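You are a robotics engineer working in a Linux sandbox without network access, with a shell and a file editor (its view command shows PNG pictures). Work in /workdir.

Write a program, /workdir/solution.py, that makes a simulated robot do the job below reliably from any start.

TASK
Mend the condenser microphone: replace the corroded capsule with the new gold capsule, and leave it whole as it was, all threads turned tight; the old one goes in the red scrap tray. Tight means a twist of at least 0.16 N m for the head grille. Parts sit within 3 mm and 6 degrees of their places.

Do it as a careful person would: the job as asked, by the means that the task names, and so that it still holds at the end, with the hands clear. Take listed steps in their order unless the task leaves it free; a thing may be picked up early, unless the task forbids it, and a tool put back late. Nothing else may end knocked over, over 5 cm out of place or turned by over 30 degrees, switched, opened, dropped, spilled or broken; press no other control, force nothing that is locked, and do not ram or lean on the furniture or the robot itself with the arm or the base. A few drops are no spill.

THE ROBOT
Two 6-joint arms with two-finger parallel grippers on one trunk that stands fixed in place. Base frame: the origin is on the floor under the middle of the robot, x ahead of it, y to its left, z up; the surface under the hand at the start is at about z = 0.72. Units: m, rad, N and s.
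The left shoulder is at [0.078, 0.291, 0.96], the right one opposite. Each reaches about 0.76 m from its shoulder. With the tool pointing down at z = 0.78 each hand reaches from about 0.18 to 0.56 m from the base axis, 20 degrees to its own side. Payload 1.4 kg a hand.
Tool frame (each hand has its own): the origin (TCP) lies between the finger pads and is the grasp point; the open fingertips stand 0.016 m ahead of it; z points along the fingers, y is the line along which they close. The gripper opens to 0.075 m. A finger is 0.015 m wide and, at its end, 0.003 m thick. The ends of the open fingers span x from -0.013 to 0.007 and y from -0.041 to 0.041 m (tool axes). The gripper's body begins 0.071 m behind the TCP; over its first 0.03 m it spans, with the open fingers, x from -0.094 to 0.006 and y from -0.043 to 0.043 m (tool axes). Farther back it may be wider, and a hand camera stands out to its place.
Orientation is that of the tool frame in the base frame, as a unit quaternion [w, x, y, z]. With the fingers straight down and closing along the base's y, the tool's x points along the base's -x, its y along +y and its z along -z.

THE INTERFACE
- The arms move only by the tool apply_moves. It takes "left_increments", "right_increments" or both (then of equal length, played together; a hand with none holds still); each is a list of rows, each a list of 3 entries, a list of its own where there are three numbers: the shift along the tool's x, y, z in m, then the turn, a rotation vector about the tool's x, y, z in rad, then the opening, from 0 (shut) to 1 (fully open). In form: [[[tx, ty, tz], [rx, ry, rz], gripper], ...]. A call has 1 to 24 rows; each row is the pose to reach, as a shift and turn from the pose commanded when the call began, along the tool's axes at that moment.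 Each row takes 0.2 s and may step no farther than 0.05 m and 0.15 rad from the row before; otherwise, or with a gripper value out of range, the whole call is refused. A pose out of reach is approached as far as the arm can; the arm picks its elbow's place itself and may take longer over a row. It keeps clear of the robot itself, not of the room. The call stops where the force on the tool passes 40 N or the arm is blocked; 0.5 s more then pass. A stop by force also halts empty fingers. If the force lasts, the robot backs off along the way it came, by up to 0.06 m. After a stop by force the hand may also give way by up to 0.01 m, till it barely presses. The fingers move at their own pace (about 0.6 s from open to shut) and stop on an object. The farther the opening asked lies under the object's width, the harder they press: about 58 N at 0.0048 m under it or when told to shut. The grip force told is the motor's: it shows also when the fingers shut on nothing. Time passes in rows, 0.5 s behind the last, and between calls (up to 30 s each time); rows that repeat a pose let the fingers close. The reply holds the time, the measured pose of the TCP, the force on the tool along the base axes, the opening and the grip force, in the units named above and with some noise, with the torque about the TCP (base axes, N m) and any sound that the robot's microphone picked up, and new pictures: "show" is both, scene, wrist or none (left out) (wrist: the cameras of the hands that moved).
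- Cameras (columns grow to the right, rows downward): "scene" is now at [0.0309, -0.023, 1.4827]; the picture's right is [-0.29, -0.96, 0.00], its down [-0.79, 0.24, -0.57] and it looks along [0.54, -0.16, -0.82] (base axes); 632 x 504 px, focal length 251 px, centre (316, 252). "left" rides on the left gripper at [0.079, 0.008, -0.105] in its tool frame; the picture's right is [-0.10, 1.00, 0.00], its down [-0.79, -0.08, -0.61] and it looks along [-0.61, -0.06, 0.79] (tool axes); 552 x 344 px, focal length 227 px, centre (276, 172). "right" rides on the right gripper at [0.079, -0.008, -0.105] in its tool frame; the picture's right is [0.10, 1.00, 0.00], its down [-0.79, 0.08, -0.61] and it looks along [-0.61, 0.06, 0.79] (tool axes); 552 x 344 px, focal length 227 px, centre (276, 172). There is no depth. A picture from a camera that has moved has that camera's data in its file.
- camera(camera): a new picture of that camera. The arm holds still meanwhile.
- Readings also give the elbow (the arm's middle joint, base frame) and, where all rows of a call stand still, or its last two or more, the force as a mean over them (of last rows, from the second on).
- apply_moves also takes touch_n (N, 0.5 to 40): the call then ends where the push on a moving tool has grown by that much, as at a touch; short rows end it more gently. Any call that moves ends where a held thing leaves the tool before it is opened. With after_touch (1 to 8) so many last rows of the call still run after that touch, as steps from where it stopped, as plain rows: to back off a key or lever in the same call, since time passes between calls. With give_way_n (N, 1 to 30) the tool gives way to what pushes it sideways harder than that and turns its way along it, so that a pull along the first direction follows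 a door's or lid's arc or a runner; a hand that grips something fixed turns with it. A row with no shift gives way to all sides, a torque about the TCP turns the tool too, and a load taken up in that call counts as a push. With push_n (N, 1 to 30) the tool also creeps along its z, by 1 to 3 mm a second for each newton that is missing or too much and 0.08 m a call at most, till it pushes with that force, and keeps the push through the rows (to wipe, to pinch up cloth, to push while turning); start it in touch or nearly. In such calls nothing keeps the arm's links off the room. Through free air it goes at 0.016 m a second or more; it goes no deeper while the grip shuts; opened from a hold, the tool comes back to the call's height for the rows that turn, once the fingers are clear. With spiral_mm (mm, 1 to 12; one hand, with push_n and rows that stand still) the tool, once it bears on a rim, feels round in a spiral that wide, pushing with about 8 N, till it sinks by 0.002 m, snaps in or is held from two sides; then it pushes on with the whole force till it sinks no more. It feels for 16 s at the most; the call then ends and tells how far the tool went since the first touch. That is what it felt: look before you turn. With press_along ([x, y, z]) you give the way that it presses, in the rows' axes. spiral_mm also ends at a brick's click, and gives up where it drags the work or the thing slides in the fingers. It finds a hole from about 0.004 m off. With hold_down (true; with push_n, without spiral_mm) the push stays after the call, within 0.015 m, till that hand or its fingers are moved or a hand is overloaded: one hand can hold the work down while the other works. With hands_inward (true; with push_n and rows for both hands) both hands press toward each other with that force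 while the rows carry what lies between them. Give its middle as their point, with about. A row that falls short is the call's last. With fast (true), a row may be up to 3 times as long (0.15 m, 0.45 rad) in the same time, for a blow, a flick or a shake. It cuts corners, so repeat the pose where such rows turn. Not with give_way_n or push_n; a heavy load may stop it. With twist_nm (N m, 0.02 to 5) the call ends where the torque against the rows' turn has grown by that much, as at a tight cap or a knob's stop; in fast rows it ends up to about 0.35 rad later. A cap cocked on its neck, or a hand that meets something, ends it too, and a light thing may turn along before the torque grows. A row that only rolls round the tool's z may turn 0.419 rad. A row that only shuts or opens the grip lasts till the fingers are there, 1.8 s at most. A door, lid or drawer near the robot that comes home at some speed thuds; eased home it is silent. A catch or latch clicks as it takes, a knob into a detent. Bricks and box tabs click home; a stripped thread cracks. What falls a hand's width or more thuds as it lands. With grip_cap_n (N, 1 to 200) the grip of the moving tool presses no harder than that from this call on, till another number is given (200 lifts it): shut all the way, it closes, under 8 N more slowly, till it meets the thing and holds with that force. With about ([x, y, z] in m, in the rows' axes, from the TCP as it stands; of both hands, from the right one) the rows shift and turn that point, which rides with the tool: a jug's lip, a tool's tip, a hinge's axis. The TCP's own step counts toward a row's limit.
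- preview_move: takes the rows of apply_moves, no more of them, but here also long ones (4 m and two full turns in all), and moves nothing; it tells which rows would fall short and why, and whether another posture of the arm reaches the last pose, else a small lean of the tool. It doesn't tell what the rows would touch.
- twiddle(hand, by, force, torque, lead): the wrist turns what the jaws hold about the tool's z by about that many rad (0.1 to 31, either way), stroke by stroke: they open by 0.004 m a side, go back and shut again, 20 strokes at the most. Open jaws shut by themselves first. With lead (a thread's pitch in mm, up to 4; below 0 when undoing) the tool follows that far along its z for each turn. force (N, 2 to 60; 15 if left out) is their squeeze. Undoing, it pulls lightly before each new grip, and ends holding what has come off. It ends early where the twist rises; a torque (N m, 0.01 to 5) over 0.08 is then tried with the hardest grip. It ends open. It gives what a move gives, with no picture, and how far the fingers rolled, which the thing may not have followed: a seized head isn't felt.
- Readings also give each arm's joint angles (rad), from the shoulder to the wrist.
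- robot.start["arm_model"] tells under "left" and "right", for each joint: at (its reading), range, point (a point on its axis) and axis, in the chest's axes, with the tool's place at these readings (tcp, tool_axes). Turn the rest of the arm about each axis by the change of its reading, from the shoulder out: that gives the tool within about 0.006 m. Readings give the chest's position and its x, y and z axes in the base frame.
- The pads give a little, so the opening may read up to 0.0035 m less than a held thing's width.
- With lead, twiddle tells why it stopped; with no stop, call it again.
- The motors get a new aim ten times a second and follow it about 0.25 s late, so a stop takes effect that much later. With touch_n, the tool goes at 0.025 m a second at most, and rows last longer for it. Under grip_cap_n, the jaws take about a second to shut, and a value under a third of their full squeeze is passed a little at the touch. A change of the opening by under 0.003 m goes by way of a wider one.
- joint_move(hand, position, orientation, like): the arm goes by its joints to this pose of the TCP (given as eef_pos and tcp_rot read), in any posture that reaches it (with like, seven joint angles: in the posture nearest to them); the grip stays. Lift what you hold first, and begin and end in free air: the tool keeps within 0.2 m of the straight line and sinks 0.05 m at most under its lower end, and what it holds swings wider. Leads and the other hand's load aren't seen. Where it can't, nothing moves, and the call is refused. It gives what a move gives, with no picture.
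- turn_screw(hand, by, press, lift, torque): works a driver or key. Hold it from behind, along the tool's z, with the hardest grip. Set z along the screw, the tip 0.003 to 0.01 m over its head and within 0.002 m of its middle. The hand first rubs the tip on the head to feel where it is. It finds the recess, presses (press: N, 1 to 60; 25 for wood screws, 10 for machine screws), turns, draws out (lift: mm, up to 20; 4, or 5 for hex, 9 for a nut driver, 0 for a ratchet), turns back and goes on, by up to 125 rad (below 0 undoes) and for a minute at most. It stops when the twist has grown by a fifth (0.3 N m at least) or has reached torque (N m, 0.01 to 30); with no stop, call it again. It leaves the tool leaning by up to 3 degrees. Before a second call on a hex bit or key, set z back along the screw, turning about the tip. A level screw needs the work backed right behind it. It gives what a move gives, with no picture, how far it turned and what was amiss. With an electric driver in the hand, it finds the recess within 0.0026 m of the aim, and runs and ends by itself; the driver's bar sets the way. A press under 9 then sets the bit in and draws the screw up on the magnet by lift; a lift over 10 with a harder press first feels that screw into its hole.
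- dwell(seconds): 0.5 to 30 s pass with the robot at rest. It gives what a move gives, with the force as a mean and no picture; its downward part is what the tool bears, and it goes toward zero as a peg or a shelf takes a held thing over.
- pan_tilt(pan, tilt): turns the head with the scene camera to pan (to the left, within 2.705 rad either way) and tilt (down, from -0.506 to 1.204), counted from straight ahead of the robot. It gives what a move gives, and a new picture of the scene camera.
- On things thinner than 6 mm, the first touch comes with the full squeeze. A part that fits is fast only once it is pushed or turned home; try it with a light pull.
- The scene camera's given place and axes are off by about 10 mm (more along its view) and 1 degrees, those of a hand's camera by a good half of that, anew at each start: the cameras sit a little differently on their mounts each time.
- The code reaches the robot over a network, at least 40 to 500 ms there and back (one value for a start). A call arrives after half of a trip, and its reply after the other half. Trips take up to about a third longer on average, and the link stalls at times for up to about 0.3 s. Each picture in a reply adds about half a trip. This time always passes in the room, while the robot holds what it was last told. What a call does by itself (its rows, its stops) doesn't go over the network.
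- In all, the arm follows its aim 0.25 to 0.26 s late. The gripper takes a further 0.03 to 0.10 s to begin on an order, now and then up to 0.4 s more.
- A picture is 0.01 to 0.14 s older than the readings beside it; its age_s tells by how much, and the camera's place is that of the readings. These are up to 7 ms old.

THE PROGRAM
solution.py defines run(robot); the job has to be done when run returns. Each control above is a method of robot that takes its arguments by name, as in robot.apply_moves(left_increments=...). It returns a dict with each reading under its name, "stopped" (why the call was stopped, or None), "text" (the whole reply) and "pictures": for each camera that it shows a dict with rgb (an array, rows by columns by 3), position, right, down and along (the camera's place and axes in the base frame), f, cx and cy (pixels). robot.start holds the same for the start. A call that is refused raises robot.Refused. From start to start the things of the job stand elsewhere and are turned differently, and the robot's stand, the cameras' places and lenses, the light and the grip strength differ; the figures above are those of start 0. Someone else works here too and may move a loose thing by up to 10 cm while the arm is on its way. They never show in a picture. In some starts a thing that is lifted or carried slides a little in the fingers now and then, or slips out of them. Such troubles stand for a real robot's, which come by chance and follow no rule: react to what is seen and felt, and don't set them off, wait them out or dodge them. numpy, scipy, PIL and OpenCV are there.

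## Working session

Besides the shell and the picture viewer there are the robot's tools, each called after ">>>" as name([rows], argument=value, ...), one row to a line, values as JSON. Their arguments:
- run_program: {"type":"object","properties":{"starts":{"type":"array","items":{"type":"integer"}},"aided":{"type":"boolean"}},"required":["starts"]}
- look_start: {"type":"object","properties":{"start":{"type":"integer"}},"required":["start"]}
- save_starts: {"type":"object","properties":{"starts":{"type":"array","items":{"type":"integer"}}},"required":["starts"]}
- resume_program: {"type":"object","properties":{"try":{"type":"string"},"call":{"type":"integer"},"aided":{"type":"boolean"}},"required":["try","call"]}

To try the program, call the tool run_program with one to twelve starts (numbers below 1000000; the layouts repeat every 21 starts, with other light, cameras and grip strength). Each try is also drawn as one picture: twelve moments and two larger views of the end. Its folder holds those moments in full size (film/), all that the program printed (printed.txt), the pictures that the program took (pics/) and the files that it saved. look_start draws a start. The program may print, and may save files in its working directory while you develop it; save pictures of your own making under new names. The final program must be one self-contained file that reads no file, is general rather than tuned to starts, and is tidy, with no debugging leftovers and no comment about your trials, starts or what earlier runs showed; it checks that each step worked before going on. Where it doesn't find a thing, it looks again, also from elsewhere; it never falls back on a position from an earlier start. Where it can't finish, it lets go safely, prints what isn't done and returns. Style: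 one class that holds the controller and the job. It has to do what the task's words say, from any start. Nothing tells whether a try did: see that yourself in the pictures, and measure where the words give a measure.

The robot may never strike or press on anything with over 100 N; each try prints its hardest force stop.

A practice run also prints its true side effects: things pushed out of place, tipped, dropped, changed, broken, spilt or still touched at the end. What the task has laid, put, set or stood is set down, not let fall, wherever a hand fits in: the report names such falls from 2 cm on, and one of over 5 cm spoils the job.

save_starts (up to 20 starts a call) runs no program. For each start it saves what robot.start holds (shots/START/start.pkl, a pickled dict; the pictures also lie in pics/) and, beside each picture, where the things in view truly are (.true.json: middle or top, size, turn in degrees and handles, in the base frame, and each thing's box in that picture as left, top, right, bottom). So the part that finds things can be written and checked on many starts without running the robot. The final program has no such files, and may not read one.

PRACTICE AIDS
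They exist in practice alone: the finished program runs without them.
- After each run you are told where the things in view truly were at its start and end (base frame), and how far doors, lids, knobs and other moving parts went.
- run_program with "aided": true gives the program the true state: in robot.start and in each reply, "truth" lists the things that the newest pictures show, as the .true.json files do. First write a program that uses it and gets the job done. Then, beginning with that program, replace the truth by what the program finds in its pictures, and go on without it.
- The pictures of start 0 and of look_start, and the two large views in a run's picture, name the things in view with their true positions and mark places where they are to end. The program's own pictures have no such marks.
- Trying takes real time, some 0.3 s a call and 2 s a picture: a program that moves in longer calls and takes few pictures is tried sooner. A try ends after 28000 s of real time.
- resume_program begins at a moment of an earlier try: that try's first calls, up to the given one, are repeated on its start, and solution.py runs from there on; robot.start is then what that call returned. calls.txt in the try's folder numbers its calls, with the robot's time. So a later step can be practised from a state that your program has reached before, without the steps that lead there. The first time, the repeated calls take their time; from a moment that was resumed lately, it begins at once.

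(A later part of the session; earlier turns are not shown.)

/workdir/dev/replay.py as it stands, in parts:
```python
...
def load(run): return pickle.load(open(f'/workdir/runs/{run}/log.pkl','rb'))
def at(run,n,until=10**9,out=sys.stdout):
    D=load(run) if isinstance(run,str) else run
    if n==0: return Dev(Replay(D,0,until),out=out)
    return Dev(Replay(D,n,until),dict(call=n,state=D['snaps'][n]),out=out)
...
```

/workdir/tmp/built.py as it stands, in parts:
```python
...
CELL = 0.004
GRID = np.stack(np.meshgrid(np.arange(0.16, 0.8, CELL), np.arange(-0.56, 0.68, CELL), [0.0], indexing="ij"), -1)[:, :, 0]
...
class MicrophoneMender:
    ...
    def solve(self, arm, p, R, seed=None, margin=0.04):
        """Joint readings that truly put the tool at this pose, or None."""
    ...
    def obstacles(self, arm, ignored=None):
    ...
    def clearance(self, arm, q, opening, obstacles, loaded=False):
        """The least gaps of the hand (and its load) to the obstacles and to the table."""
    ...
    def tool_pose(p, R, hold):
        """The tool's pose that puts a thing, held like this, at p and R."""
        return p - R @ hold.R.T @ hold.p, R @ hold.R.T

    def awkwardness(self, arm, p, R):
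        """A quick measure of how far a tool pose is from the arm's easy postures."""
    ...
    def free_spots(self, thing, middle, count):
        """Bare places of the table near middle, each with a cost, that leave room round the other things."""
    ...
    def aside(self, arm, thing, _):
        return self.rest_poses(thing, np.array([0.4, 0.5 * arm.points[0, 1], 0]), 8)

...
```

```bash
cd /workdir; cat dev/devkit.py; cat dev/job.py; cat dev/replay.py; cat tmp/sh.sh; cat tmp/ed.py; ls runs | tail -15
```

```text
import pickle, time, traceback
np.set_printoptions(precision=4,suppress=True,linewidth=220)
TN={'microphone':('microphone body',0.0565),'grille':('head grille',0.0),'corroded capsule':('corroded capsule',-0.0075),'gold capsule':('gold capsule',-0.0075)}
class Dev(MicrophoneMender):
    def __init__(s,robot,resume=None,out=None):
        resume=resume or globals().get('RESUME')
        s._base=resume['call'] if resume else 0; s._log=[['start',{},robot.start]]; s._out=out or open('dev.txt','w'); s._snaps={}; s._depth=0; s._t0=time.process_time()
        s._resumed=bool(resume)
        if resume:
            s.__dict__.update(pickle.loads(resume['state'])); s.robot=robot; s.state=robot.start
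        else: super().__init__(robot)
    def n(s): return s._base+len(s._log)-1
    def snap(s): s._snaps.setdefault(s.n(),pickle.dumps({k:v for k,v in s.__dict__.items() if k not in ('robot','state') and not k.startswith('_')}))
    def say(s,*a): print(f'[{s.n()} t={s.state["time"]:.0f}]'+' '*s._depth,*a,file=s._out); s._out.flush()
    def call(s,name,**k):
        if s.state['time']>globals().get('CAP',1000) or s.__dict__.get('_setbacks',0)>globals().get('MAXSET',4): raise RuntimeError('dev cap')
        r=super().call(name,**k)
        s._log.append([name,k,r])
        x=[l for l in r['text'].split('\n') if not l.startswith(('left_','right_','chest','head pan','time')) and l.strip() and 'picture' not in l.lower() and 'joints allow' not in l]
        if x: s.say('>',name,' | '.join(x)[:300])
        return r
    def rep(s,arm,tag=''):
        h=arm.side; r=s.state; p,R=s.pose(arm)
        s.say(tag,'p',p,'z',R[:,2].round(3),'dq',((arm.command-s.joints(arm))*1000).round().astype(int),'roll',round(s.joints(arm)[5],3),'F',r[h+'_contact_force'],'w',r[h+'_width'])
    def truth(s,name,fresh=False):
        for _,_,r in reversed(s._log):
            for t in r.get('truth',[]) or []:
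                if t['name']==name and 'centre' in t: return t
            if fresh and r.get('pictures'): return None
    def vs(s,name,p,R):
        tn,h=TN[name]; t=s.truth(tn,True)
        if not t: return 'notruth'
        return f"T{t['centre']} y{t['yaw']} t{t['tilt']} d{((p+R[:,2]*h-t['centre'])*1000).round(1)} yaw{np.degrees(bearing(R[:,0])):.0f} tilt{np.degrees(np.arccos(np.clip(R[2,2],-1,1))):.1f}"
    def save(s):
        s.snap(); pickle.dump(dict(base=s._base,log=s._log,snaps=s._snaps),open('log.pkl','wb'))
    def survey(s):
        if s._resumed: return
        super().survey(); s.say('SURVEY',s.level,'mic',s.vs('microphone',s.mic.p,s.mic.R),'gold',s.gold.p,'tray',s.tray.p,'cpu',round(time.process_time()-s._t0))
    def advance(s):
        s.snap(); s.say('== ADVANCE',[(t.name[:4],t.on,t.home) for t in s.things],'cpu',round(time.process_time()-s._t0))
        try: super().advance()
        except s.Trouble as e: s.say('!!',type(e).__name__,e); s._setbacks=s.__dict__.get('_setbacks',0)+1; raise
    def fit(s,*a,**k):
        f=super().fit(*a,**k); s.__dict__.setdefault('_fits',[]).append(f.support); return f
    def sup(s): 
        x=np.round(s.__dict__.get('_fits',[]),2); s._fits=[]; return f'sup {x.max():.2f}' if len(x) else 'sup -'
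    def track(s,thing,view):
        s.sup(); b=thing.p; r=super().track(thing,view); s.say('track',thing.name,r,s.sup(),'moved',((thing.p-b)*1000).round(1),s.vs(thing.name,thing.p,thing.R)); return r
    def track_rider(s,thing,view,*a):
        s.sup(); r=super().track_rider(thing,view,*a); s.say('rider',thing.name,r,s.sup(),'rel',((thing.p-s.mic.p)@s.mic.R*1000).round(1),s.vs(thing.name,thing.p,thing.R)); return r
    def gauge_hold(s,arm,view):
        s.sup(); super().gauge_hold(arm,view); l=view.load[0]; s.say('hold',arm.load.name,s.sup(),(arm.hold.p*1000).round(1),'up',arm.hold.R[:,2].round(3),s.vs(arm.load.name,l.p,l.R))
    def search(s,thing,views,near=None):
        r=super().search(thing,views,near); s.say('search',thing.name,len(views),r and (round(r.score,2),r.p,s.vs(thing.name,r.p,r.R))); return r
    def read_badge(s,view):
        r=super().read_badge(view); r is not None and s.say('badge yaw',round(np.degrees(wrap(r+np.pi/2)),1)); return r
    def plan(s,arm,thing,goals,pose=None):
        t=time.process_time(); r=super().plan(arm,thing,goals,pose)
        if pose is None and goals.__name__!='there': s.say('plan',arm.side,thing.name,goals.__name__,r and (round(r.cost,2),r.hold.p,r.hold.R[:,2].round(2)),f'{time.process_time()-t:.1f}s')
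        return r
def _trace(name,after):
    f=getattr(MicrophoneMender,name,None)
    if f is None: return
    def g(s,*a,**k):
        d=[x.side if hasattr(x,'side') else x.name if hasattr(x,'name') else round(x,4) if isinstance(x,float) else x if isinstance(x,(int,str)) else '' for x in a]
        if not after and name!='take_over': s.say(name,*d)
        s._depth+=1
        try: r=f(s,*a,**k)
        finally: s._depth-=1
        arm=a[0] if a and hasattr(a[0],'side') else None
        if after and arm:
            x=''
            if name in('feel_round','trim','lower','wiggle','press','line_up') and arm.load and s.mic.p is not None and np.linalg.norm(s.off_axis(arm)[:2])<0.02: x=f'foot {(s.off_axis(arm)*1000).round(1)}'
            if name=='trim': x+=f' miss {(s.entry_miss(arm,a[1])*1000).round(2)}'
            if name=='settle': x=f'miss {((s.pose(arm,a[1])[0]-s.pose(arm)[0])*1000).round(1)}'
            s.rep(arm,f"{name} {' '.join(map(str,d[1:]))} {x} {'' if r is None or isinstance(r,dict) else r}")
        elif after: s.say(name,*d,'->',r)
        return r
    setattr(Dev,name,g)
for _n in 'draw_near pick set_down scrap plug_in put_on unscrew screw_down straddle find take_over land enter stand_clear plan_halfway approach_mic retreat find_tray'.split(): _trace(_n,False)
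for _n in 'feel_round go come_down lift settle grasp lower press wiggle trim screw swing comes_free tighten let_go search_tray lies_in_tray'.split(): _trace(_n,True)
def run(robot):
    s=Dev(robot)
    try: experiment(s)
    except Exception:
        s.say(traceback.format_exc()); print('EXC',traceback.format_exc()[-600:])
    finally: s.say('END cpu',round(time.process_time()-s._t0)); s.save()
MAXSET=6; CAP=1200
def experiment(s):
    s.mend()
import glob,sys,pickle,os,numpy as np
sys.path.insert(0,'/workdir/dev')
import viz
src=''.join(open(f).read() for f in sorted(glob.glob('/workdir/sol/*.py')))+open('/workdir/dev/devkit.py').read()
open('/workdir/tmp/built.py','w').write(src)
exec(compile(src,'/workdir/tmp/built.py','exec'))
class Done(Exception): pass
class Replay:
    class Refused(Exception): pass
    def __init__(s,D,n,until): s.D=D; s.i=n-D['base']; s.start=D['log'][s.i][2]; s.until=until
    def __getattr__(s,name):
        def f(**k):
            s.i+=1
            if s.i>=len(s.D['log']) or s.i+s.D['base']>s.until: raise Done()
            e=s.D['log'][s.i]
            if e[0]!=name or e[1].get('show')!=k.get('show'): print('REPLAY DIVERGES at',s.i+s.D['base']); raise Done()
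            return e[2]
        return f
def load(run): return pickle.load(open(f'/workdir/runs/{run}/log.pkl','rb'))
def at(run,n,until=10**9,out=sys.stdout):
    D=load(run) if isinstance(run,str) else run
    if n==0: return Dev(Replay(D,0,until),out=out)
    return Dev(Replay(D,n,until),dict(call=n,state=D['snaps'][n]),out=out)
def upto(run,n,quiet=True):
    """state just as call n returned (and all computing after it done)"""
    D=load(run) if isinstance(run,str) else run
    k=max([c for c in D['snaps'] if c<n] or [0]); s=at(D,k,n,open(os.devnull,'w') if quiet else sys.stdout)
    try: s.mend()
    except Done: pass
    s._out=sys.stdout; s._depth=0
    return s
def view_at(s,D,n):
    r=D['log'][n-D['base']][2]; cam=[c for c in r['pictures'] if c!='scene'][0]
    v=s.develop(s.view_of(cam,r)); v.truth={t['name']:t for t in r.get('truth',[]) or [] if 'centre' in t}; return v
def up(view,sc,gamma=0.8):
    im=np.clip(255*(view.rgb[...,::-1]/255.)**gamma,0,255).astype(np.uint8)
    return cv2.resize(im,None,fx=sc,fy=sc,interpolation=cv2.INTER_CUBIC)
def cut(im,uv,half,sc,label=''):
    u,v=(np.array(uv)*sc).astype(int); h=int(half*sc)
    im=cv2.copyMakeBorder(im,h,h,h,h,cv2.BORDER_CONSTANT); u=np.clip(u,0,im.shape[1]-2*h); v=np.clip(v,0,im.shape[0]-2*h)
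    c=np.ascontiguousarray(im[v:v+2*h,u:u+2*h][::-1,::-1]); cv2.putText(c,str(label),(3,14),0,0.5,(0,255,0),1); return c
def Rz(a): return turn([0,0,a])
def draw(m,v,things,sc=4,gamma=0.7):
    im=up(v,sc,gamma=gamma)
    for t in things:
        e=m.outline(v,t,[o for o in things if o is not t])
        if not len(e.points): continue
        px=m.project(v,t.p+e.points@t.R.T); off,cl=m.find_edges(v,e,px,2)
        ok=(cl>0.5)&(np.abs(off)<1.2)
        viz.dots(im,px[ok],sc,(0,255,0),1); viz.dots(im,px[~ok],sc,(255,0,255),1)
    return im
CAP=1e9; MAXSET=1e9
#!/bin/bash
# sh.sh RUN FROM TO [exclude]
awk -v a=$2 -v b=$3 '{n=substr($1,2)+0} n>=a && n<=b' /workdir/runs/$1/dev.txt | grep -vE "${4:-badge}" | sed 's/  */ /g' | cut -c1-${W:-215}
import re
def sub(f,a,b,count=1):
    p='/workdir/sol/'+f; s=open(p).read()
    assert a in s,(f,a)
    assert count!=1 or s.count(a)==1,(f,a,s.count(a))
    open(p,'w').write(s.replace(a,b))
def method(f,name,new):
    """replace a whole method (new may hold several methods or be empty)"""
    p='/workdir/sol/'+f; s=open(p).read()
    m=re.search(r'(    @staticmethod\n)?    def '+name+r'\(.*?(?=\n    def |\n    @staticmethod|\n    # ------|\Z)',s,re.S)
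    assert m,(f,name)
    new=new.strip('\n')
    s=s[:m.start()]+(new+'\n' if new else '')+s[m.end()+(0 if new else 1):]
    open(p,'w').write(s)
028_start41
028_start47
028_start48
029_start49
029_start51
029_start54
029_start55
029_start57
029_start58
029_start59
029_start60
029_start64
029_start65
029_start67
029_start68
```

```bash
cd /workdir; grep -nE "ADVANCE|!!|plan " runs/029_start55/dev.txt | head -40; head -40 runs/029_start55/dev.txt
```

```text
7:[14 t=42] == ADVANCE [('micr', 'table', False), ('gril', 'thread', False), ('corr', 'mic', False), ('gold', 'table', False)] cpu 13
38:[54 t=156] == ADVANCE [('micr', 'table', False), ('gril', 'hand', False), ('corr', 'mic', False), ('gold', 'table', False)] cpu 15
40:[54 t=156] !! Setback the grille cannot be put down as it is held
42:[54 t=156] == ADVANCE [('micr', 'table', False), ('gril', 'hand', False), ('corr', 'mic', False), ('gold', 'table', False)] cpu 17
44:[54 t=156] !! Setback the grille cannot be put down as it is held
46:[54 t=156] == ADVANCE [('micr', 'table', False), ('gril', 'hand', False), ('corr', 'mic', False), ('gold', 'table', False)] cpu 19
48:[54 t=156] !! Setback the grille cannot be put down as it is held
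50:[54 t=156] == ADVANCE [('micr', 'table', False), ('gril', 'hand', False), ('corr', 'mic', False), ('gold', 'table', False)] cpu 20
52:[54 t=156] !! Setback the grille cannot be put down as it is held
54:[54 t=156] == ADVANCE [('micr', 'table', False), ('gril', 'hand', False), ('corr', 'mic', False), ('gold', 'table', False)] cpu 22
56:[54 t=156] !! Setback the grille cannot be put down as it is held
58:[54 t=156] == ADVANCE [('micr', 'table', False), ('gril', 'hand', False), ('corr', 'mic', False), ('gold', 'table', False)] cpu 23
60:[54 t=156] !! Setback the grille cannot be put down as it is held
62:[54 t=156] == ADVANCE [('micr', 'table', False), ('gril', 'hand', False), ('corr', 'mic', False), ('gold', 'table', False)] cpu 25
64:[54 t=156] !! Setback the grille cannot be put down as it is held
[14 t=42] search microphone 13 (np.float64(0.67), array([0.4875, 0.215 , 0.7151]), 'T[0.494, 0.219, 0.777] y-44.0 t0 d[-5.7 -3.5 -5.4] yaw-0 tilt0.9')
[14 t=42] badge yaw -39.8
[14 t=42] badge yaw -42.0
[14 t=42] search gold capsule 13 (np.float64(0.82), array([0.3952, 0.3665, 0.7477]), 'T[0.401, 0.371, 0.744] y33.0 t0 d[-5.8 -4.5 -3.8] yaw36 tilt0.3')
[14 t=42] search_tray  -> True
[14 t=42] SURVEY 0.7140770271101761 mic T[0.494, 0.219, 0.777] y-44.0 t0 d[-5.  -3.6 -6.4] yaw-0 tilt1.1 gold [0.3952 0.3665 0.7477] tray [0.408  0.028  0.7141] cpu 13
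[14 t=42] == ADVANCE [('micr', 'table', False), ('gril', 'thread', False), ('corr', 'mic', False), ('gold', 'table', False)] cpu 13
[14 t=42] unscrew
[14 t=42]  straddle left
[15 t=59]   go  0.075   p [0.4483 0.2226 0.9191] z [ 0.03  -0.023 -0.999] dq [  2  28 -25  20  17  19] roll -0.019 F [-6.0, 1.0, -0.8] w 0.075
[16 t=59]   track microphone True sup 0.79 moved [-1.2 -0.9 -0.5] T[0.494, 0.219, 0.777] y-44.0 t0 d[-6.1 -4.4 -6.9] yaw-0 tilt1.2
[17 t=62]   come_down  0.075    p [0.4472 0.2235 0.8408] z [ 0.004 -0.008 -1.   ] dq [  3   3   2 -10   7   9] roll -0.009 F [-0.8, -0.1, 0.7] w 0.075
[18 t=63]   track microphone True sup 0.87 moved [1.6 0.5 0.2] T[0.494, 0.219, 0.777] y-44.0 t0 d[-4.9 -4.1 -6.7] yaw-0 tilt0.8
[20 t=74]   settle  miss [0.1 0.1 0.7]  p [0.4468 0.2233 0.8354] z [-0. -0. -1.] dq [ 1 -8 -5  3  2 -1] roll 0.002 F [0.5, -0.6, -1.0] w 0.075
[21 t=75]  swing -1.9   p [0.5087 0.2542 0.8356] z [ 0.002  0.001 -1.   ] dq [ -1  -9  -4   3   0 -86] roll -1.814 F [0.8, -1.5, -0.2] w 0.075
[22 t=78]  grasp grille   p [0.5107 0.2532 0.8356] z [ 0.     0.002 -1.   ] dq [ -1  -8  -6   2  -1 -20] roll -1.88 F [1.5, 0.2, 0.5] w 0.0491
[24 t=84]  screw 1.9   p [0.4929 0.1714 0.8357] z [-0.004  0.005 -1.   ] dq [-1 -8 -4 -4 -3 51] roll 1.849 F [-1.7, -0.7, 0.2] w 0.0491
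[26 t=88]  swing -1.9   p [0.5085 0.255  0.8372] z [ 0.001  0.006 -1.   ] dq [ -2  -8   1  -4  -5 -92] roll -1.808 F [0.4, -0.5, -0.3] w 0.075
[27 t=91]  grasp grille   p [0.5105 0.2535 0.8372] z [-0.002  0.007 -1.   ] dq [ -2  -8   0  -7  -6 -19] roll -1.881 F [-0.4, -0.4, -0.1] w 0.0493
[29 t=98]  screw 1.9   p [0.4936 0.1718 0.8369] z [-0.001  0.014 -1.   ] dq [ -4  -8   2  -9 -13  46] roll 1.854 F [0.4, -0.4, 1.4] w 0.0491
[31 t=102]  swing -1.9   p [0.5082 0.2567 0.8386] z [-0.     0.016 -1.   ] dq [ -1  -7   2 -10 -14 -88] roll -1.812 F [-0.9, 0.3, -0.7] w 0.075
[32 t=105]  grasp grille   p [0.5112 0.2551 0.8383] z [-0.001  0.016 -1.   ] dq [ -2  -8   4 -10 -14 -17] roll -1.883 F [-2.2, -0.6, -0.4] w 0.0491
[34 t=111]  screw 1.9   p [0.4933 0.1726 0.8374] z [-0.002  0.013 -1.   ] dq [ -1  -6   2 -11 -11  52] roll 1.848 F [2.6, -0.4, 0.7] w 0.0491
[36 t=115]  swing -1.9   p [0.5078 0.2557 0.8386] z [-0.001  0.015 -1.   ] dq [ -3  -6   2 -10 -13 -90] roll -1.81 F [1.6, -0.6, 0.6] w 0.075
[37 t=118]  grasp grille   p [0.511  0.254  0.8383] z [ 0.     0.013 -1.   ] dq [ -3  -7   2  -8 -12 -15] roll -1.885 F [0.9, -0.6, -0.5] w 0.0494
[39 t=125]  screw 1.9   p [0.4932 0.1722 0.8377] z [-0.001  0.015 -1.   ] dq [ -3  -5   1 -11 -13  48] roll 1.852 F [3.8, -0.8, 2.7] w 0.0493
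[41 t=129]  swing -1.9   p [0.5071 0.2566 0.8386] z [-0.002  0.016 -1.   ] dq [ -2  -5  -1 -11 -14 -90] roll -1.81 F [1.7, 0.2, 2.1] w 0.075
[42 t=132]  grasp grille   p [0.5108 0.2547 0.8384] z [ 0.001  0.014 -1.   ] dq [ -2  -5  -1  -6 -12 -18] roll -1.882 F [-0.7, 0.4, 0.2] w 0.0491
[44 t=138]  screw 1.9   p [0.4936 0.1726 0.8376] z [ 0.     0.014 -1.   ] dq [ -2  -5   0  -9 -12  50] roll 1.85 F [2.7, -0.9, 0.3] w 0.0491
[46 t=142]  swing -1.9   p [0.508  0.2565 0.839 ] z [ 0.     0.014 -1.   ] dq [ -1  -5   1 -10 -12 -90] roll -1.81 F [-3.6, 0.9, -1.0] w 0.075
[47 t=145]  grasp grille   p [0.5113 0.2544 0.8397] z [ 0.002  0.014 -1.   ] dq [ -2  -5   4 -11 -13 -15] roll -1.885 F [-3.2, 0.6, -0.2] w 0.0493
[48 t=148]  screw 0.0   p [0.446  0.227  0.8396] z [-0.005  0.013 -1.   ] dq [ -1  -4   4 -18 -11  49] roll -0.049 F [0.4, 0.1, 2.4] w 0.0493
[52 t=152]  comes_free   True p [0.4474 0.2265 0.8462] z [ 0.008  0.011 -1.   ] dq [  2 -45  -2  -3   1 -12] roll -0.037 F [2.9, 0.4, -2.5] w 0.0493
[53 t=155]  lift 0.066   p [0.4486 0.2268 0.9072] z [ 0.001  0.012 -1.   ] dq [  3 -23  -2   6   2   0] roll -0.037 F [-0.3, -0.7, -1.1] w 0.0493
[54 t=156]  hold grille sup 0.73 [-48.5  -0.4  -7.5] up [-0.028  0.009 -1.   ] T[0.495, 0.219, 0.924] y57.0 t2 d[ 0.8 -3.4 -9.4] yaw0 tilt1.7
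[54 t=156]  track microphone True sup 0.69 moved [0.2 1.  1.4] T[0.495, 0.219, 0.777] y-43.0 t0 d[-5.6 -3.1 -5.4] yaw-0 tilt1.0
[54 t=156]  rider corroded capsule True sup 0.60 rel [ -0.   -0.2 138.1] T[0.495, 0.219, 0.85] y-43.0 t0 d[-4.3 -3.  -4.2] yaw134 tilt0.8
[54 t=156] == ADVANCE [('micr', 'table', False), ('gril', 'hand', False), ('corr', 'mic', False), ('gold', 'table', False)] cpu 15
[54 t=156] set_down left 
[54 t=156] !! Setback the grille cannot be put down as it is held
```

```bash
cd /workdir; cat > tmp/f1.py <<'E'
import sys; sys.path.insert(0,'/workdir/dev')
from replay import *
D=load('029_start55'); s=at(D,54)
print(s.table.sum(), len(s.clutter))
print(s.free_spots(s.grille,np.array([0.4,0.145,0]),8))
arm=s.left
ob=s.obstacles(arm)
for cost,p,R in s.aside(arm,s.grille,None)[::8]:
    tool=s.tool_pose(p,R,arm.hold); q=s.solve(arm,*tool,margin=0.08)
    print(round(cost,2),p,round(s.awkwardness(arm,*tool),2),q is not None and s.clearance(arm,q,0.066,ob))
im=np.zeros(GRID.shape[:2]+(3,),np.uint8); im[s.table]=(90,90,90)
for c in s.clutter:
    i,j=int((c[0]-0.16)/CELL),int((c[1]+0.56)/CELL)
    if 0<=i<im.shape[0] and 0<=j<im.shape[1]: im[i,j]=(0,0,255) if c[2]<s.level+0.02 else (255,0,0)
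cv2.imwrite('tmp/a.png',cv2.resize(im[::-1,::-1],None,fx=3,fy=3,interpolation=cv2.INTER_NEAREST))
E
python tmp/f1.py; ls runs/029_start55 runs/029_start55/film
```

```text
47483 4675
[(np.float64(1.2199999999999989), array([ 0.4   , -0.16  ,  0.7141])), (np.float64(1.2369316876852976), array([ 0.52  , -0.14  ,  0.7141])), (np.float64(1.2433824833895635), array([ 0.46  , -0.16  ,  0.7141])), (np.float64(1.459999999999999), array([ 0.4   , -0.22  ,  0.7141])), (np.float64(1.46109547942631), array([ 0.52  , -0.2   ,  0.7141])), (np.float64(1.4795945390545335), array([ 0.46  , -0.22  ,  0.7141])), (np.float64(1.4836591193699444), array([ 0.54  , -0.06  ,  0.7141])), (np.float64(1.5257535190475786), array([0.56  , 0.    , 0.7141]))]
1.24 [ 0.4    -0.16    0.7474] 0.19 False
1.24 [ 0.4    -0.16    0.7474] inf False
3.24 [ 0.4    -0.16    0.7406] inf False
3.24 [ 0.4    -0.16    0.7406] 2.06 (np.float64(-0.0413185128604361), np.float64(-0.03439828806061285))
1.26 [ 0.52   -0.14    0.7474] inf False
1.26 [ 0.52   -0.14    0.7474] inf False
3.26 [ 0.52   -0.14    0.7406] inf False
3.26 [ 0.52   -0.14    0.7406] 2.31 (np.float64(-0.03774814297028678), np.float64(-0.03439888803896207))
1.26 [ 0.46   -0.16    0.7474] 0.16 False
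1.26 [ 0.46   -0.16    0.7474] inf False
3.26 [ 0.46   -0.16    0.7406] inf False
3.26 [ 0.46   -0.16    0.7406] 2.17 (np.float64(-0.0250131080555994), np.float64(-0.034398186468256986))
1.48 [ 0.4    -0.22    0.7474] 0.2 False
1.48 [ 0.4    -0.22    0.7474] inf False
3.48 [ 0.4    -0.22    0.7406] inf False
3.48 [ 0.4    -0.22    0.7406] 1.98 (np.float64(-0.02872180843320299), np.float64(-0.034398952175922703))
1.48 [ 0.52   -0.2     0.7474] inf False
1.48 [ 0.52   -0.2     0.7474] inf False
3.48 [ 0.52   -0.2     0.7406] inf False
3.48 [ 0.52   -0.2     0.7406] 2.2 False
1.5 [ 0.46   -0.22    0.7474] inf False
1.5 [ 0.46   -0.22    0.7474] inf False
3.5 [ 0.46   -0.22    0.7406] inf False
3.5 [ 0.46   -0.22    0.7406] 2.08 (np.float64(-0.017461076313826682), np.float64(-0.03439322907069897))
1.5 [ 0.54   -0.06    0.7474] 0.11 False
1.5 [ 0.54   -0.06    0.7474] inf False
3.5 [ 0.54   -0.06    0.7406] inf False
3.5 [ 0.54   -0.06    0.7406] 2.52 (np.float64(-0.006158674490713136), np.float64(-0.0343989928062699))
1.54 [0.56   0.     0.7474] 0.09 False
1.54 [0.56   0.     0.7474] inf False
3.54 [0.56   0.     0.7406] inf False
3.54 [0.56   0.     0.7406] 2.72 (np.float64(-0.035878002735932085), np.float64(-0.034398705201598934))
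runs/029_start55:
calls.txt
dev.txt
film
film.png
log.pkl
pics
printed.txt
solution.py

runs/029_start55/film:
00_0s.png
01_13s.png
02_25s.png
03_36s.png
04_59s.png
05_75s.png
06_83s.png
07_96s.png
08_110s.png
09_125s.png
10_140s.png
11_156s.png
```

View /workdir/tmp/a.png

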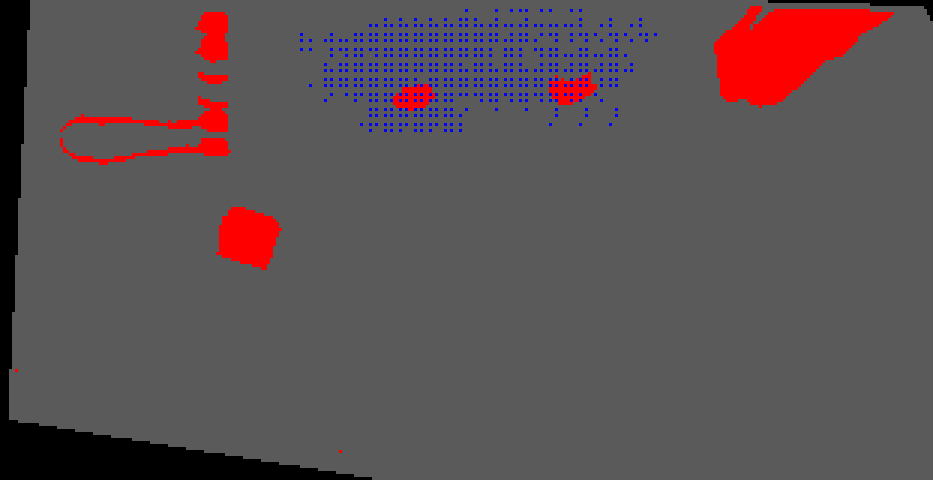

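```bash
cd /workdir; grep -nE "ADVANCE|!!|plan |search|SURVEY" runs/029_start57/dev.txt | cut -c1-220 | head -50; tmp/sh.sh 029_start57 72 104
```

```text
1:[14 t=47] search microphone 13 (np.float64(0.68), array([0.5556, 0.1827, 0.7157]), 'T[0.542, 0.181, 0.777] y-103.0 t0 d[13.8  2.1 -4.8] yaw-0 tilt0.5')
8:[14 t=47] search gold capsule 13 (np.float64(0.67), array([0.5817, 0.0936, 0.7474]), 'T[0.567, 0.092, 0.744] y-96.0 t0 d[14.7  1.6 -4.1] yaw80 tilt0.2')
9:[14 t=47] search_tray  -> True
10:[14 t=47] SURVEY 0.7152796643658539 mic T[0.542, 0.181, 0.777] y-103.0 t0 d[14.3  2.  -5.2] yaw-0 tilt0.5 gold [0.5817 0.0936 0.7474] tray [ 0.576  -0.252   0.7153] cpu 11
11:[14 t=47] == ADVANCE [('micr', 'table', False), ('gril', 'thread', False), ('corr', 'mic', False), ('gold', 'table', False)] cpu 11
63:[70 t=218] == ADVANCE [('micr', 'table', False), ('gril', 'hand', False), ('corr', 'mic', False), ('gold', 'table', False)] cpu 14
73:[78 t=237] == ADVANCE [('micr', 'table', False), ('gril', 'table', False), ('corr', 'mic', False), ('gold', 'table', False)] cpu 15
74:[78 t=237] plan left corroded capsule in_tray None 3.2s
75:[78 t=237] plan right corroded capsule in_tray (np.float64(2.94), array([-0.002,  0.   ,  0.004]), array([-0.87, -0.2 , -0.44])) 0.5s
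77:[92 t=289]  search microphone 13 None
81:[95 t=305]  search microphone 1 None
82:[95 t=305] !! Setback the microphone is not where it was
86:[97 t=310] == ADVANCE [('micr', 'lost', False), ('gril', 'table', False), ('corr', 'mic', False), ('gold', 'table', False)] cpu 27
92:[105 t=332]  search microphone 3 (np.float64(0.75), array([0.5296, 0.1897, 0.7141]), 'T[0.516, 0.189, 0.777] y-102.0 t0 d[14.3  0.3 -6.4] yaw0 tilt0.8')
93:[105 t=332]  search microphone 3 (np.float64(0.75), array([0.5296, 0.1897, 0.7141]), 'T[0.516, 0.189, 0.777] y-102.0 t0 d[14.3  0.3 -6.4] yaw0 tilt0.8')
95:[105 t=332] == ADVANCE [('micr', 'table', False), ('gril', 'table', False), ('corr', 'mic', False), ('gold', 'table', False)] cpu 28
96:[105 t=332] plan left corroded capsule in_tray None 3.1s
97:[105 t=332] plan right corroded capsule in_tray (np.float64(2.91), array([-0.002,  0.   ,  0.004]), array([-0.87, -0.2 , -0.44])) 0.4s
102:[109 t=348]  search microphone 1 None
103:[109 t=348] !! Setback the microphone is not where it was
107:[111 t=353] == ADVANCE [('micr', 'lost', False), ('gril', 'table', False), ('corr', 'mic', False), ('gold', 'table', False)] cpu 32
113:[119 t=375]  search microphone 3 (np.float64(0.78), array([0.5297, 0.1899, 0.7143]), 'T[0.516, 0.189, 0.777] y-102.0 t0 d[14.3  0.6 -6.2] yaw0 tilt0.7')
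114:[119 t=375]  search microphone 3 (np.float64(0.78), array([0.5297, 0.1899, 0.7143]), 'T[0.516, 0.189, 0.777] y-102.0 t0 d[14.3  0.6 -6.2] yaw0 tilt0.7')
116:[119 t=375] == ADVANCE [('micr', 'table', False), ('gril', 'table', False), ('corr', 'mic', False), ('gold', 'table', False)] cpu 33
117:[119 t=375] plan left corroded capsule in_tray None 3.5s
118:[119 t=375] plan right corroded capsule in_tray (np.float64(2.92), array([-0.002,  0.   ,  0.004]), array([-0.87, -0.2 , -0.44])) 0.5s
123:[123 t=392]  search microphone 1 None
124:[123 t=392] !! Setback the microphone is not where it was
128:[125 t=397] == ADVANCE [('micr', 'lost', False), ('gril', 'table', False), ('corr', 'mic', False), ('gold', 'table', False)] cpu 37
134:[133 t=418]  search microphone 3 (np.float64(0.8), array([0.5299, 0.1896, 0.7136]), 'T[0.516, 0.189, 0.777] y-102.0 t0 d[14.4  0.3 -6.9] yaw0 tilt0.5')
135:[133 t=418]  search microphone 3 (np.float64(0.8), array([0.5299, 0.1896, 0.7136]), 'T[0.516, 0.189, 0.777] y-102.0 t0 d[14.4  0.3 -6.9] yaw0 tilt0.5')
137:[133 t=418] == ADVANCE [('micr', 'table', False), ('gril', 'table', False), ('corr', 'mic', False), ('gold', 'table', False)] cpu 38
138:[133 t=418] plan left corroded capsule in_tray None 3.5s
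139:[133 t=418] plan right corroded capsule in_tray (np.float64(2.88), array([-0.002,  0.   ,  0.004]), array([-0.87, -0.2 , -0.44])) 0.5s
144:[137 t=436]  search microphone 1 None
145:[137 t=436] !! Setback the microphone is not where it was
149:[139 t=440] == ADVANCE [('micr', 'lost', False), ('gril', 'table', False), ('corr', 'mic', False), ('gold', 'table', False)] cpu 42
155:[147 t=462]  search microphone 3 (np.float64(0.77), array([0.5295, 0.1897, 0.7144]), 'T[0.516, 0.189, 0.777] y-102.0 t0 d[14.   0.4 -6.1] yaw0 tilt0.6')
156:[147 t=462]  search microphone 3 (np.float64(0.77), array([0.5295, 0.1897, 0.7144]), 'T[0.516, 0.189, 0.777] y-102.0 t0 d[14.   0.4 -6.1] yaw0 tilt0.6')
158:[147 t=462] == ADVANCE [('micr', 'table', False), ('gril', 'table', False), ('corr', 'mic', False), ('gold', 'table', False)] cpu 43
159:[147 t=462] plan left corroded capsule in_tray None 2.9s
160:[147 t=462] plan right corroded capsule in_tray (np.float64(2.87), array([-0.002,  0.   ,  0.004]), array([-0.87, -0.2 , -0.44])) 0.4s
165:[151 t=479]  search microphone 1 None
166:[151 t=479] !! Setback the microphone is not where it was
170:[153 t=483] == ADVANCE [('micr', 'lost', False), ('gril', 'table', False), ('corr', 'mic', False), ('gold', 'table', False)] cpu 47
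176:[161 t=506]  search microphone 3 (np.float64(0.81), array([0.5298, 0.1895, 0.7141]), 'T[0.516, 0.189, 0.777] y-102.0 t0 d[14.3  0.3 -6.5] yaw0 tilt0.6')
177:[161 t=506]  search microphone 3 (np.float64(0.81), array([0.5298, 0.1895, 0.7141]), 'T[0.516, 0.189, 0.777] y-102.0 t0 d[14.3  0.3 -6.5] yaw0 tilt0.6')
179:[161 t=506] == ADVANCE [('micr', 'table', False), ('gril', 'table', False), ('corr', 'mic', False), ('gold', 'table', False)] cpu 48
180:[161 t=506] plan left corroded capsule in_tray None 3.1s
181:[161 t=506] plan right corroded capsule in_tray (np.float64(2.89), array([-0.002,  0.   ,  0.004]), array([-0.87, -0.2 , -0.44])) 0.5s
[72 t=226] come_down 0.045 p [0.3352 0.1735 0.7418] z [-0.008 0. -1. ] dq [ 3 -8 -3 -2 0 3] roll 0.15 F [-0.6, 0.9, -0.9] w 0.0492
[73 t=227] hold grille sup 0.68 [-46.6 -0.5 -10.1] up [-0.012 0.004 -1. ] T[0.367, 0.161, 0.758] y6.0 t1 d[13.1 -0.4 -6.4] yaw-0 tilt1.2
[74 t=230] lower 0.0055 p [0.3321 0.1751 0.738 ] z [-0.022 0.008 -1. ] dq [ 3 31 -2 -4 -1 3] roll 0.15 F [-3.0, 2.1, 5.2] w 0.0492
[76 t=232] let_go table 0.07 p [0.3323 0.1746 0.7381] z [-0.021 0.007 -1. ] dq [-1 1 -3 0 -1 -1] roll 0.15 F [-1.9, 1.9, 0.5] w 0.0703
[77 t=236] lift 0.075 p [0.3348 0.1746 0.8141] z [-0.021 0.008 -1. ] dq [ 2 0 2 -6 -2 1] roll 0.148 F [-0.9, -0.3, -0.4] w 0.0703
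[78 t=237] track grille True sup 0.65 moved [-1.8 1. 2.5] T[0.365, 0.162, 0.753] y7.0 t0 d[10.7 1.1 -3.3] yaw-0 tilt0.6
[78 t=237] == ADVANCE [('micr', 'table', False), ('gril', 'table', False), ('corr', 'mic', False), ('gold', 'table', False)] cpu 15
[78 t=237] plan left corroded capsule in_tray None 3.2s
[78 t=237] plan right corroded capsule in_tray (np.float64(2.94), array([-0.002, 0. , 0.004]), array([-0.87, -0.2 , -0.44])) 0.5s
[79 t=245] go p [0.2516 0.4498 0.9719] z [ 0.175 0.004 -0.985] dq [-16 -21 -18 19 -21 -20] roll -0.606 F [0.5, -0.7, -2.4] w 0.0703
[92 t=289] search microphone 13 None
[92 t=289] pick right corroded capsule 
[94 t=304] go 0.054 p [0.5277 0.1256 0.8906] z [ 0.083 0.891 -0.446] dq [ 1 36 -31 -14 -17 -12] roll -0.616 F [-6.0, -4.3, 0.6] w 0.054
[95 t=305] track microphone False sup 0.16 moved [0. 0. 0.] T[0.516, 0.189, 0.777] y-102.0 t0 d[16. -1.1 -5.9] yaw-0 tilt0.7
[95 t=305] search microphone 1 None
[95 t=305] !! Setback the microphone is not where it was
[95 t=305] retreat
[96 t=308] lift 0.0247 False p [0.5232 0.1032 0.8953] z [ 0.077 0.887 -0.455] dq [ -2 -11 -12 -3 -2 1] roll -0.646 F [1.1, -0.3, 0.2] w 0.054
[97 t=310] lift 0.02 True p [0.5243 0.105 0.9077] z [ 0.075 0.887 -0.456] dq [ -1 -24 -2 13 0 0] roll -0.646 F [2.5, 1.0, -1.2] w 0.054
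[97 t=310] == ADVANCE [('micr', 'lost', False), ('gril', 'table', False), ('corr', 'mic', False), ('gold', 'table', False)] cpu 27
[97 t=310] find microphone
[99 t=317] go p [ 0.2619 -0.4505 0.984 ] z [ 0.231 0.003 -0.973] dq [-15 -16 19 14 19 6] roll -0.543 F [2.6, -1.7, 2.2] w 0.054
[100 t=320] go 0.075 p [0.2705 0.2175 0.972 ] z [ 0.131 -0.046 -0.99 ] dq [ 4 -13 15 -14 20 8] roll 0.15 F [2.6, -0.6, 1.3] w 0.0751
[102 t=325] go 0.075 p [0.3571 0.0288 0.9757] z [ 0.247 0.136 -0.96 ] dq [ 2 28 -23 15 20 11] roll 1.337 F [-3.5, 4.0, -3.1] w 0.0751
[104 t=330] go 0.075 p [0.42 0.4204 0.9631] z [ 0.185 -0.26 -0.948] dq [ -8 -26 8 -8 -21 -20] roll -1.215 F [4.9, 1.4, 2.3] w 0.0751
```

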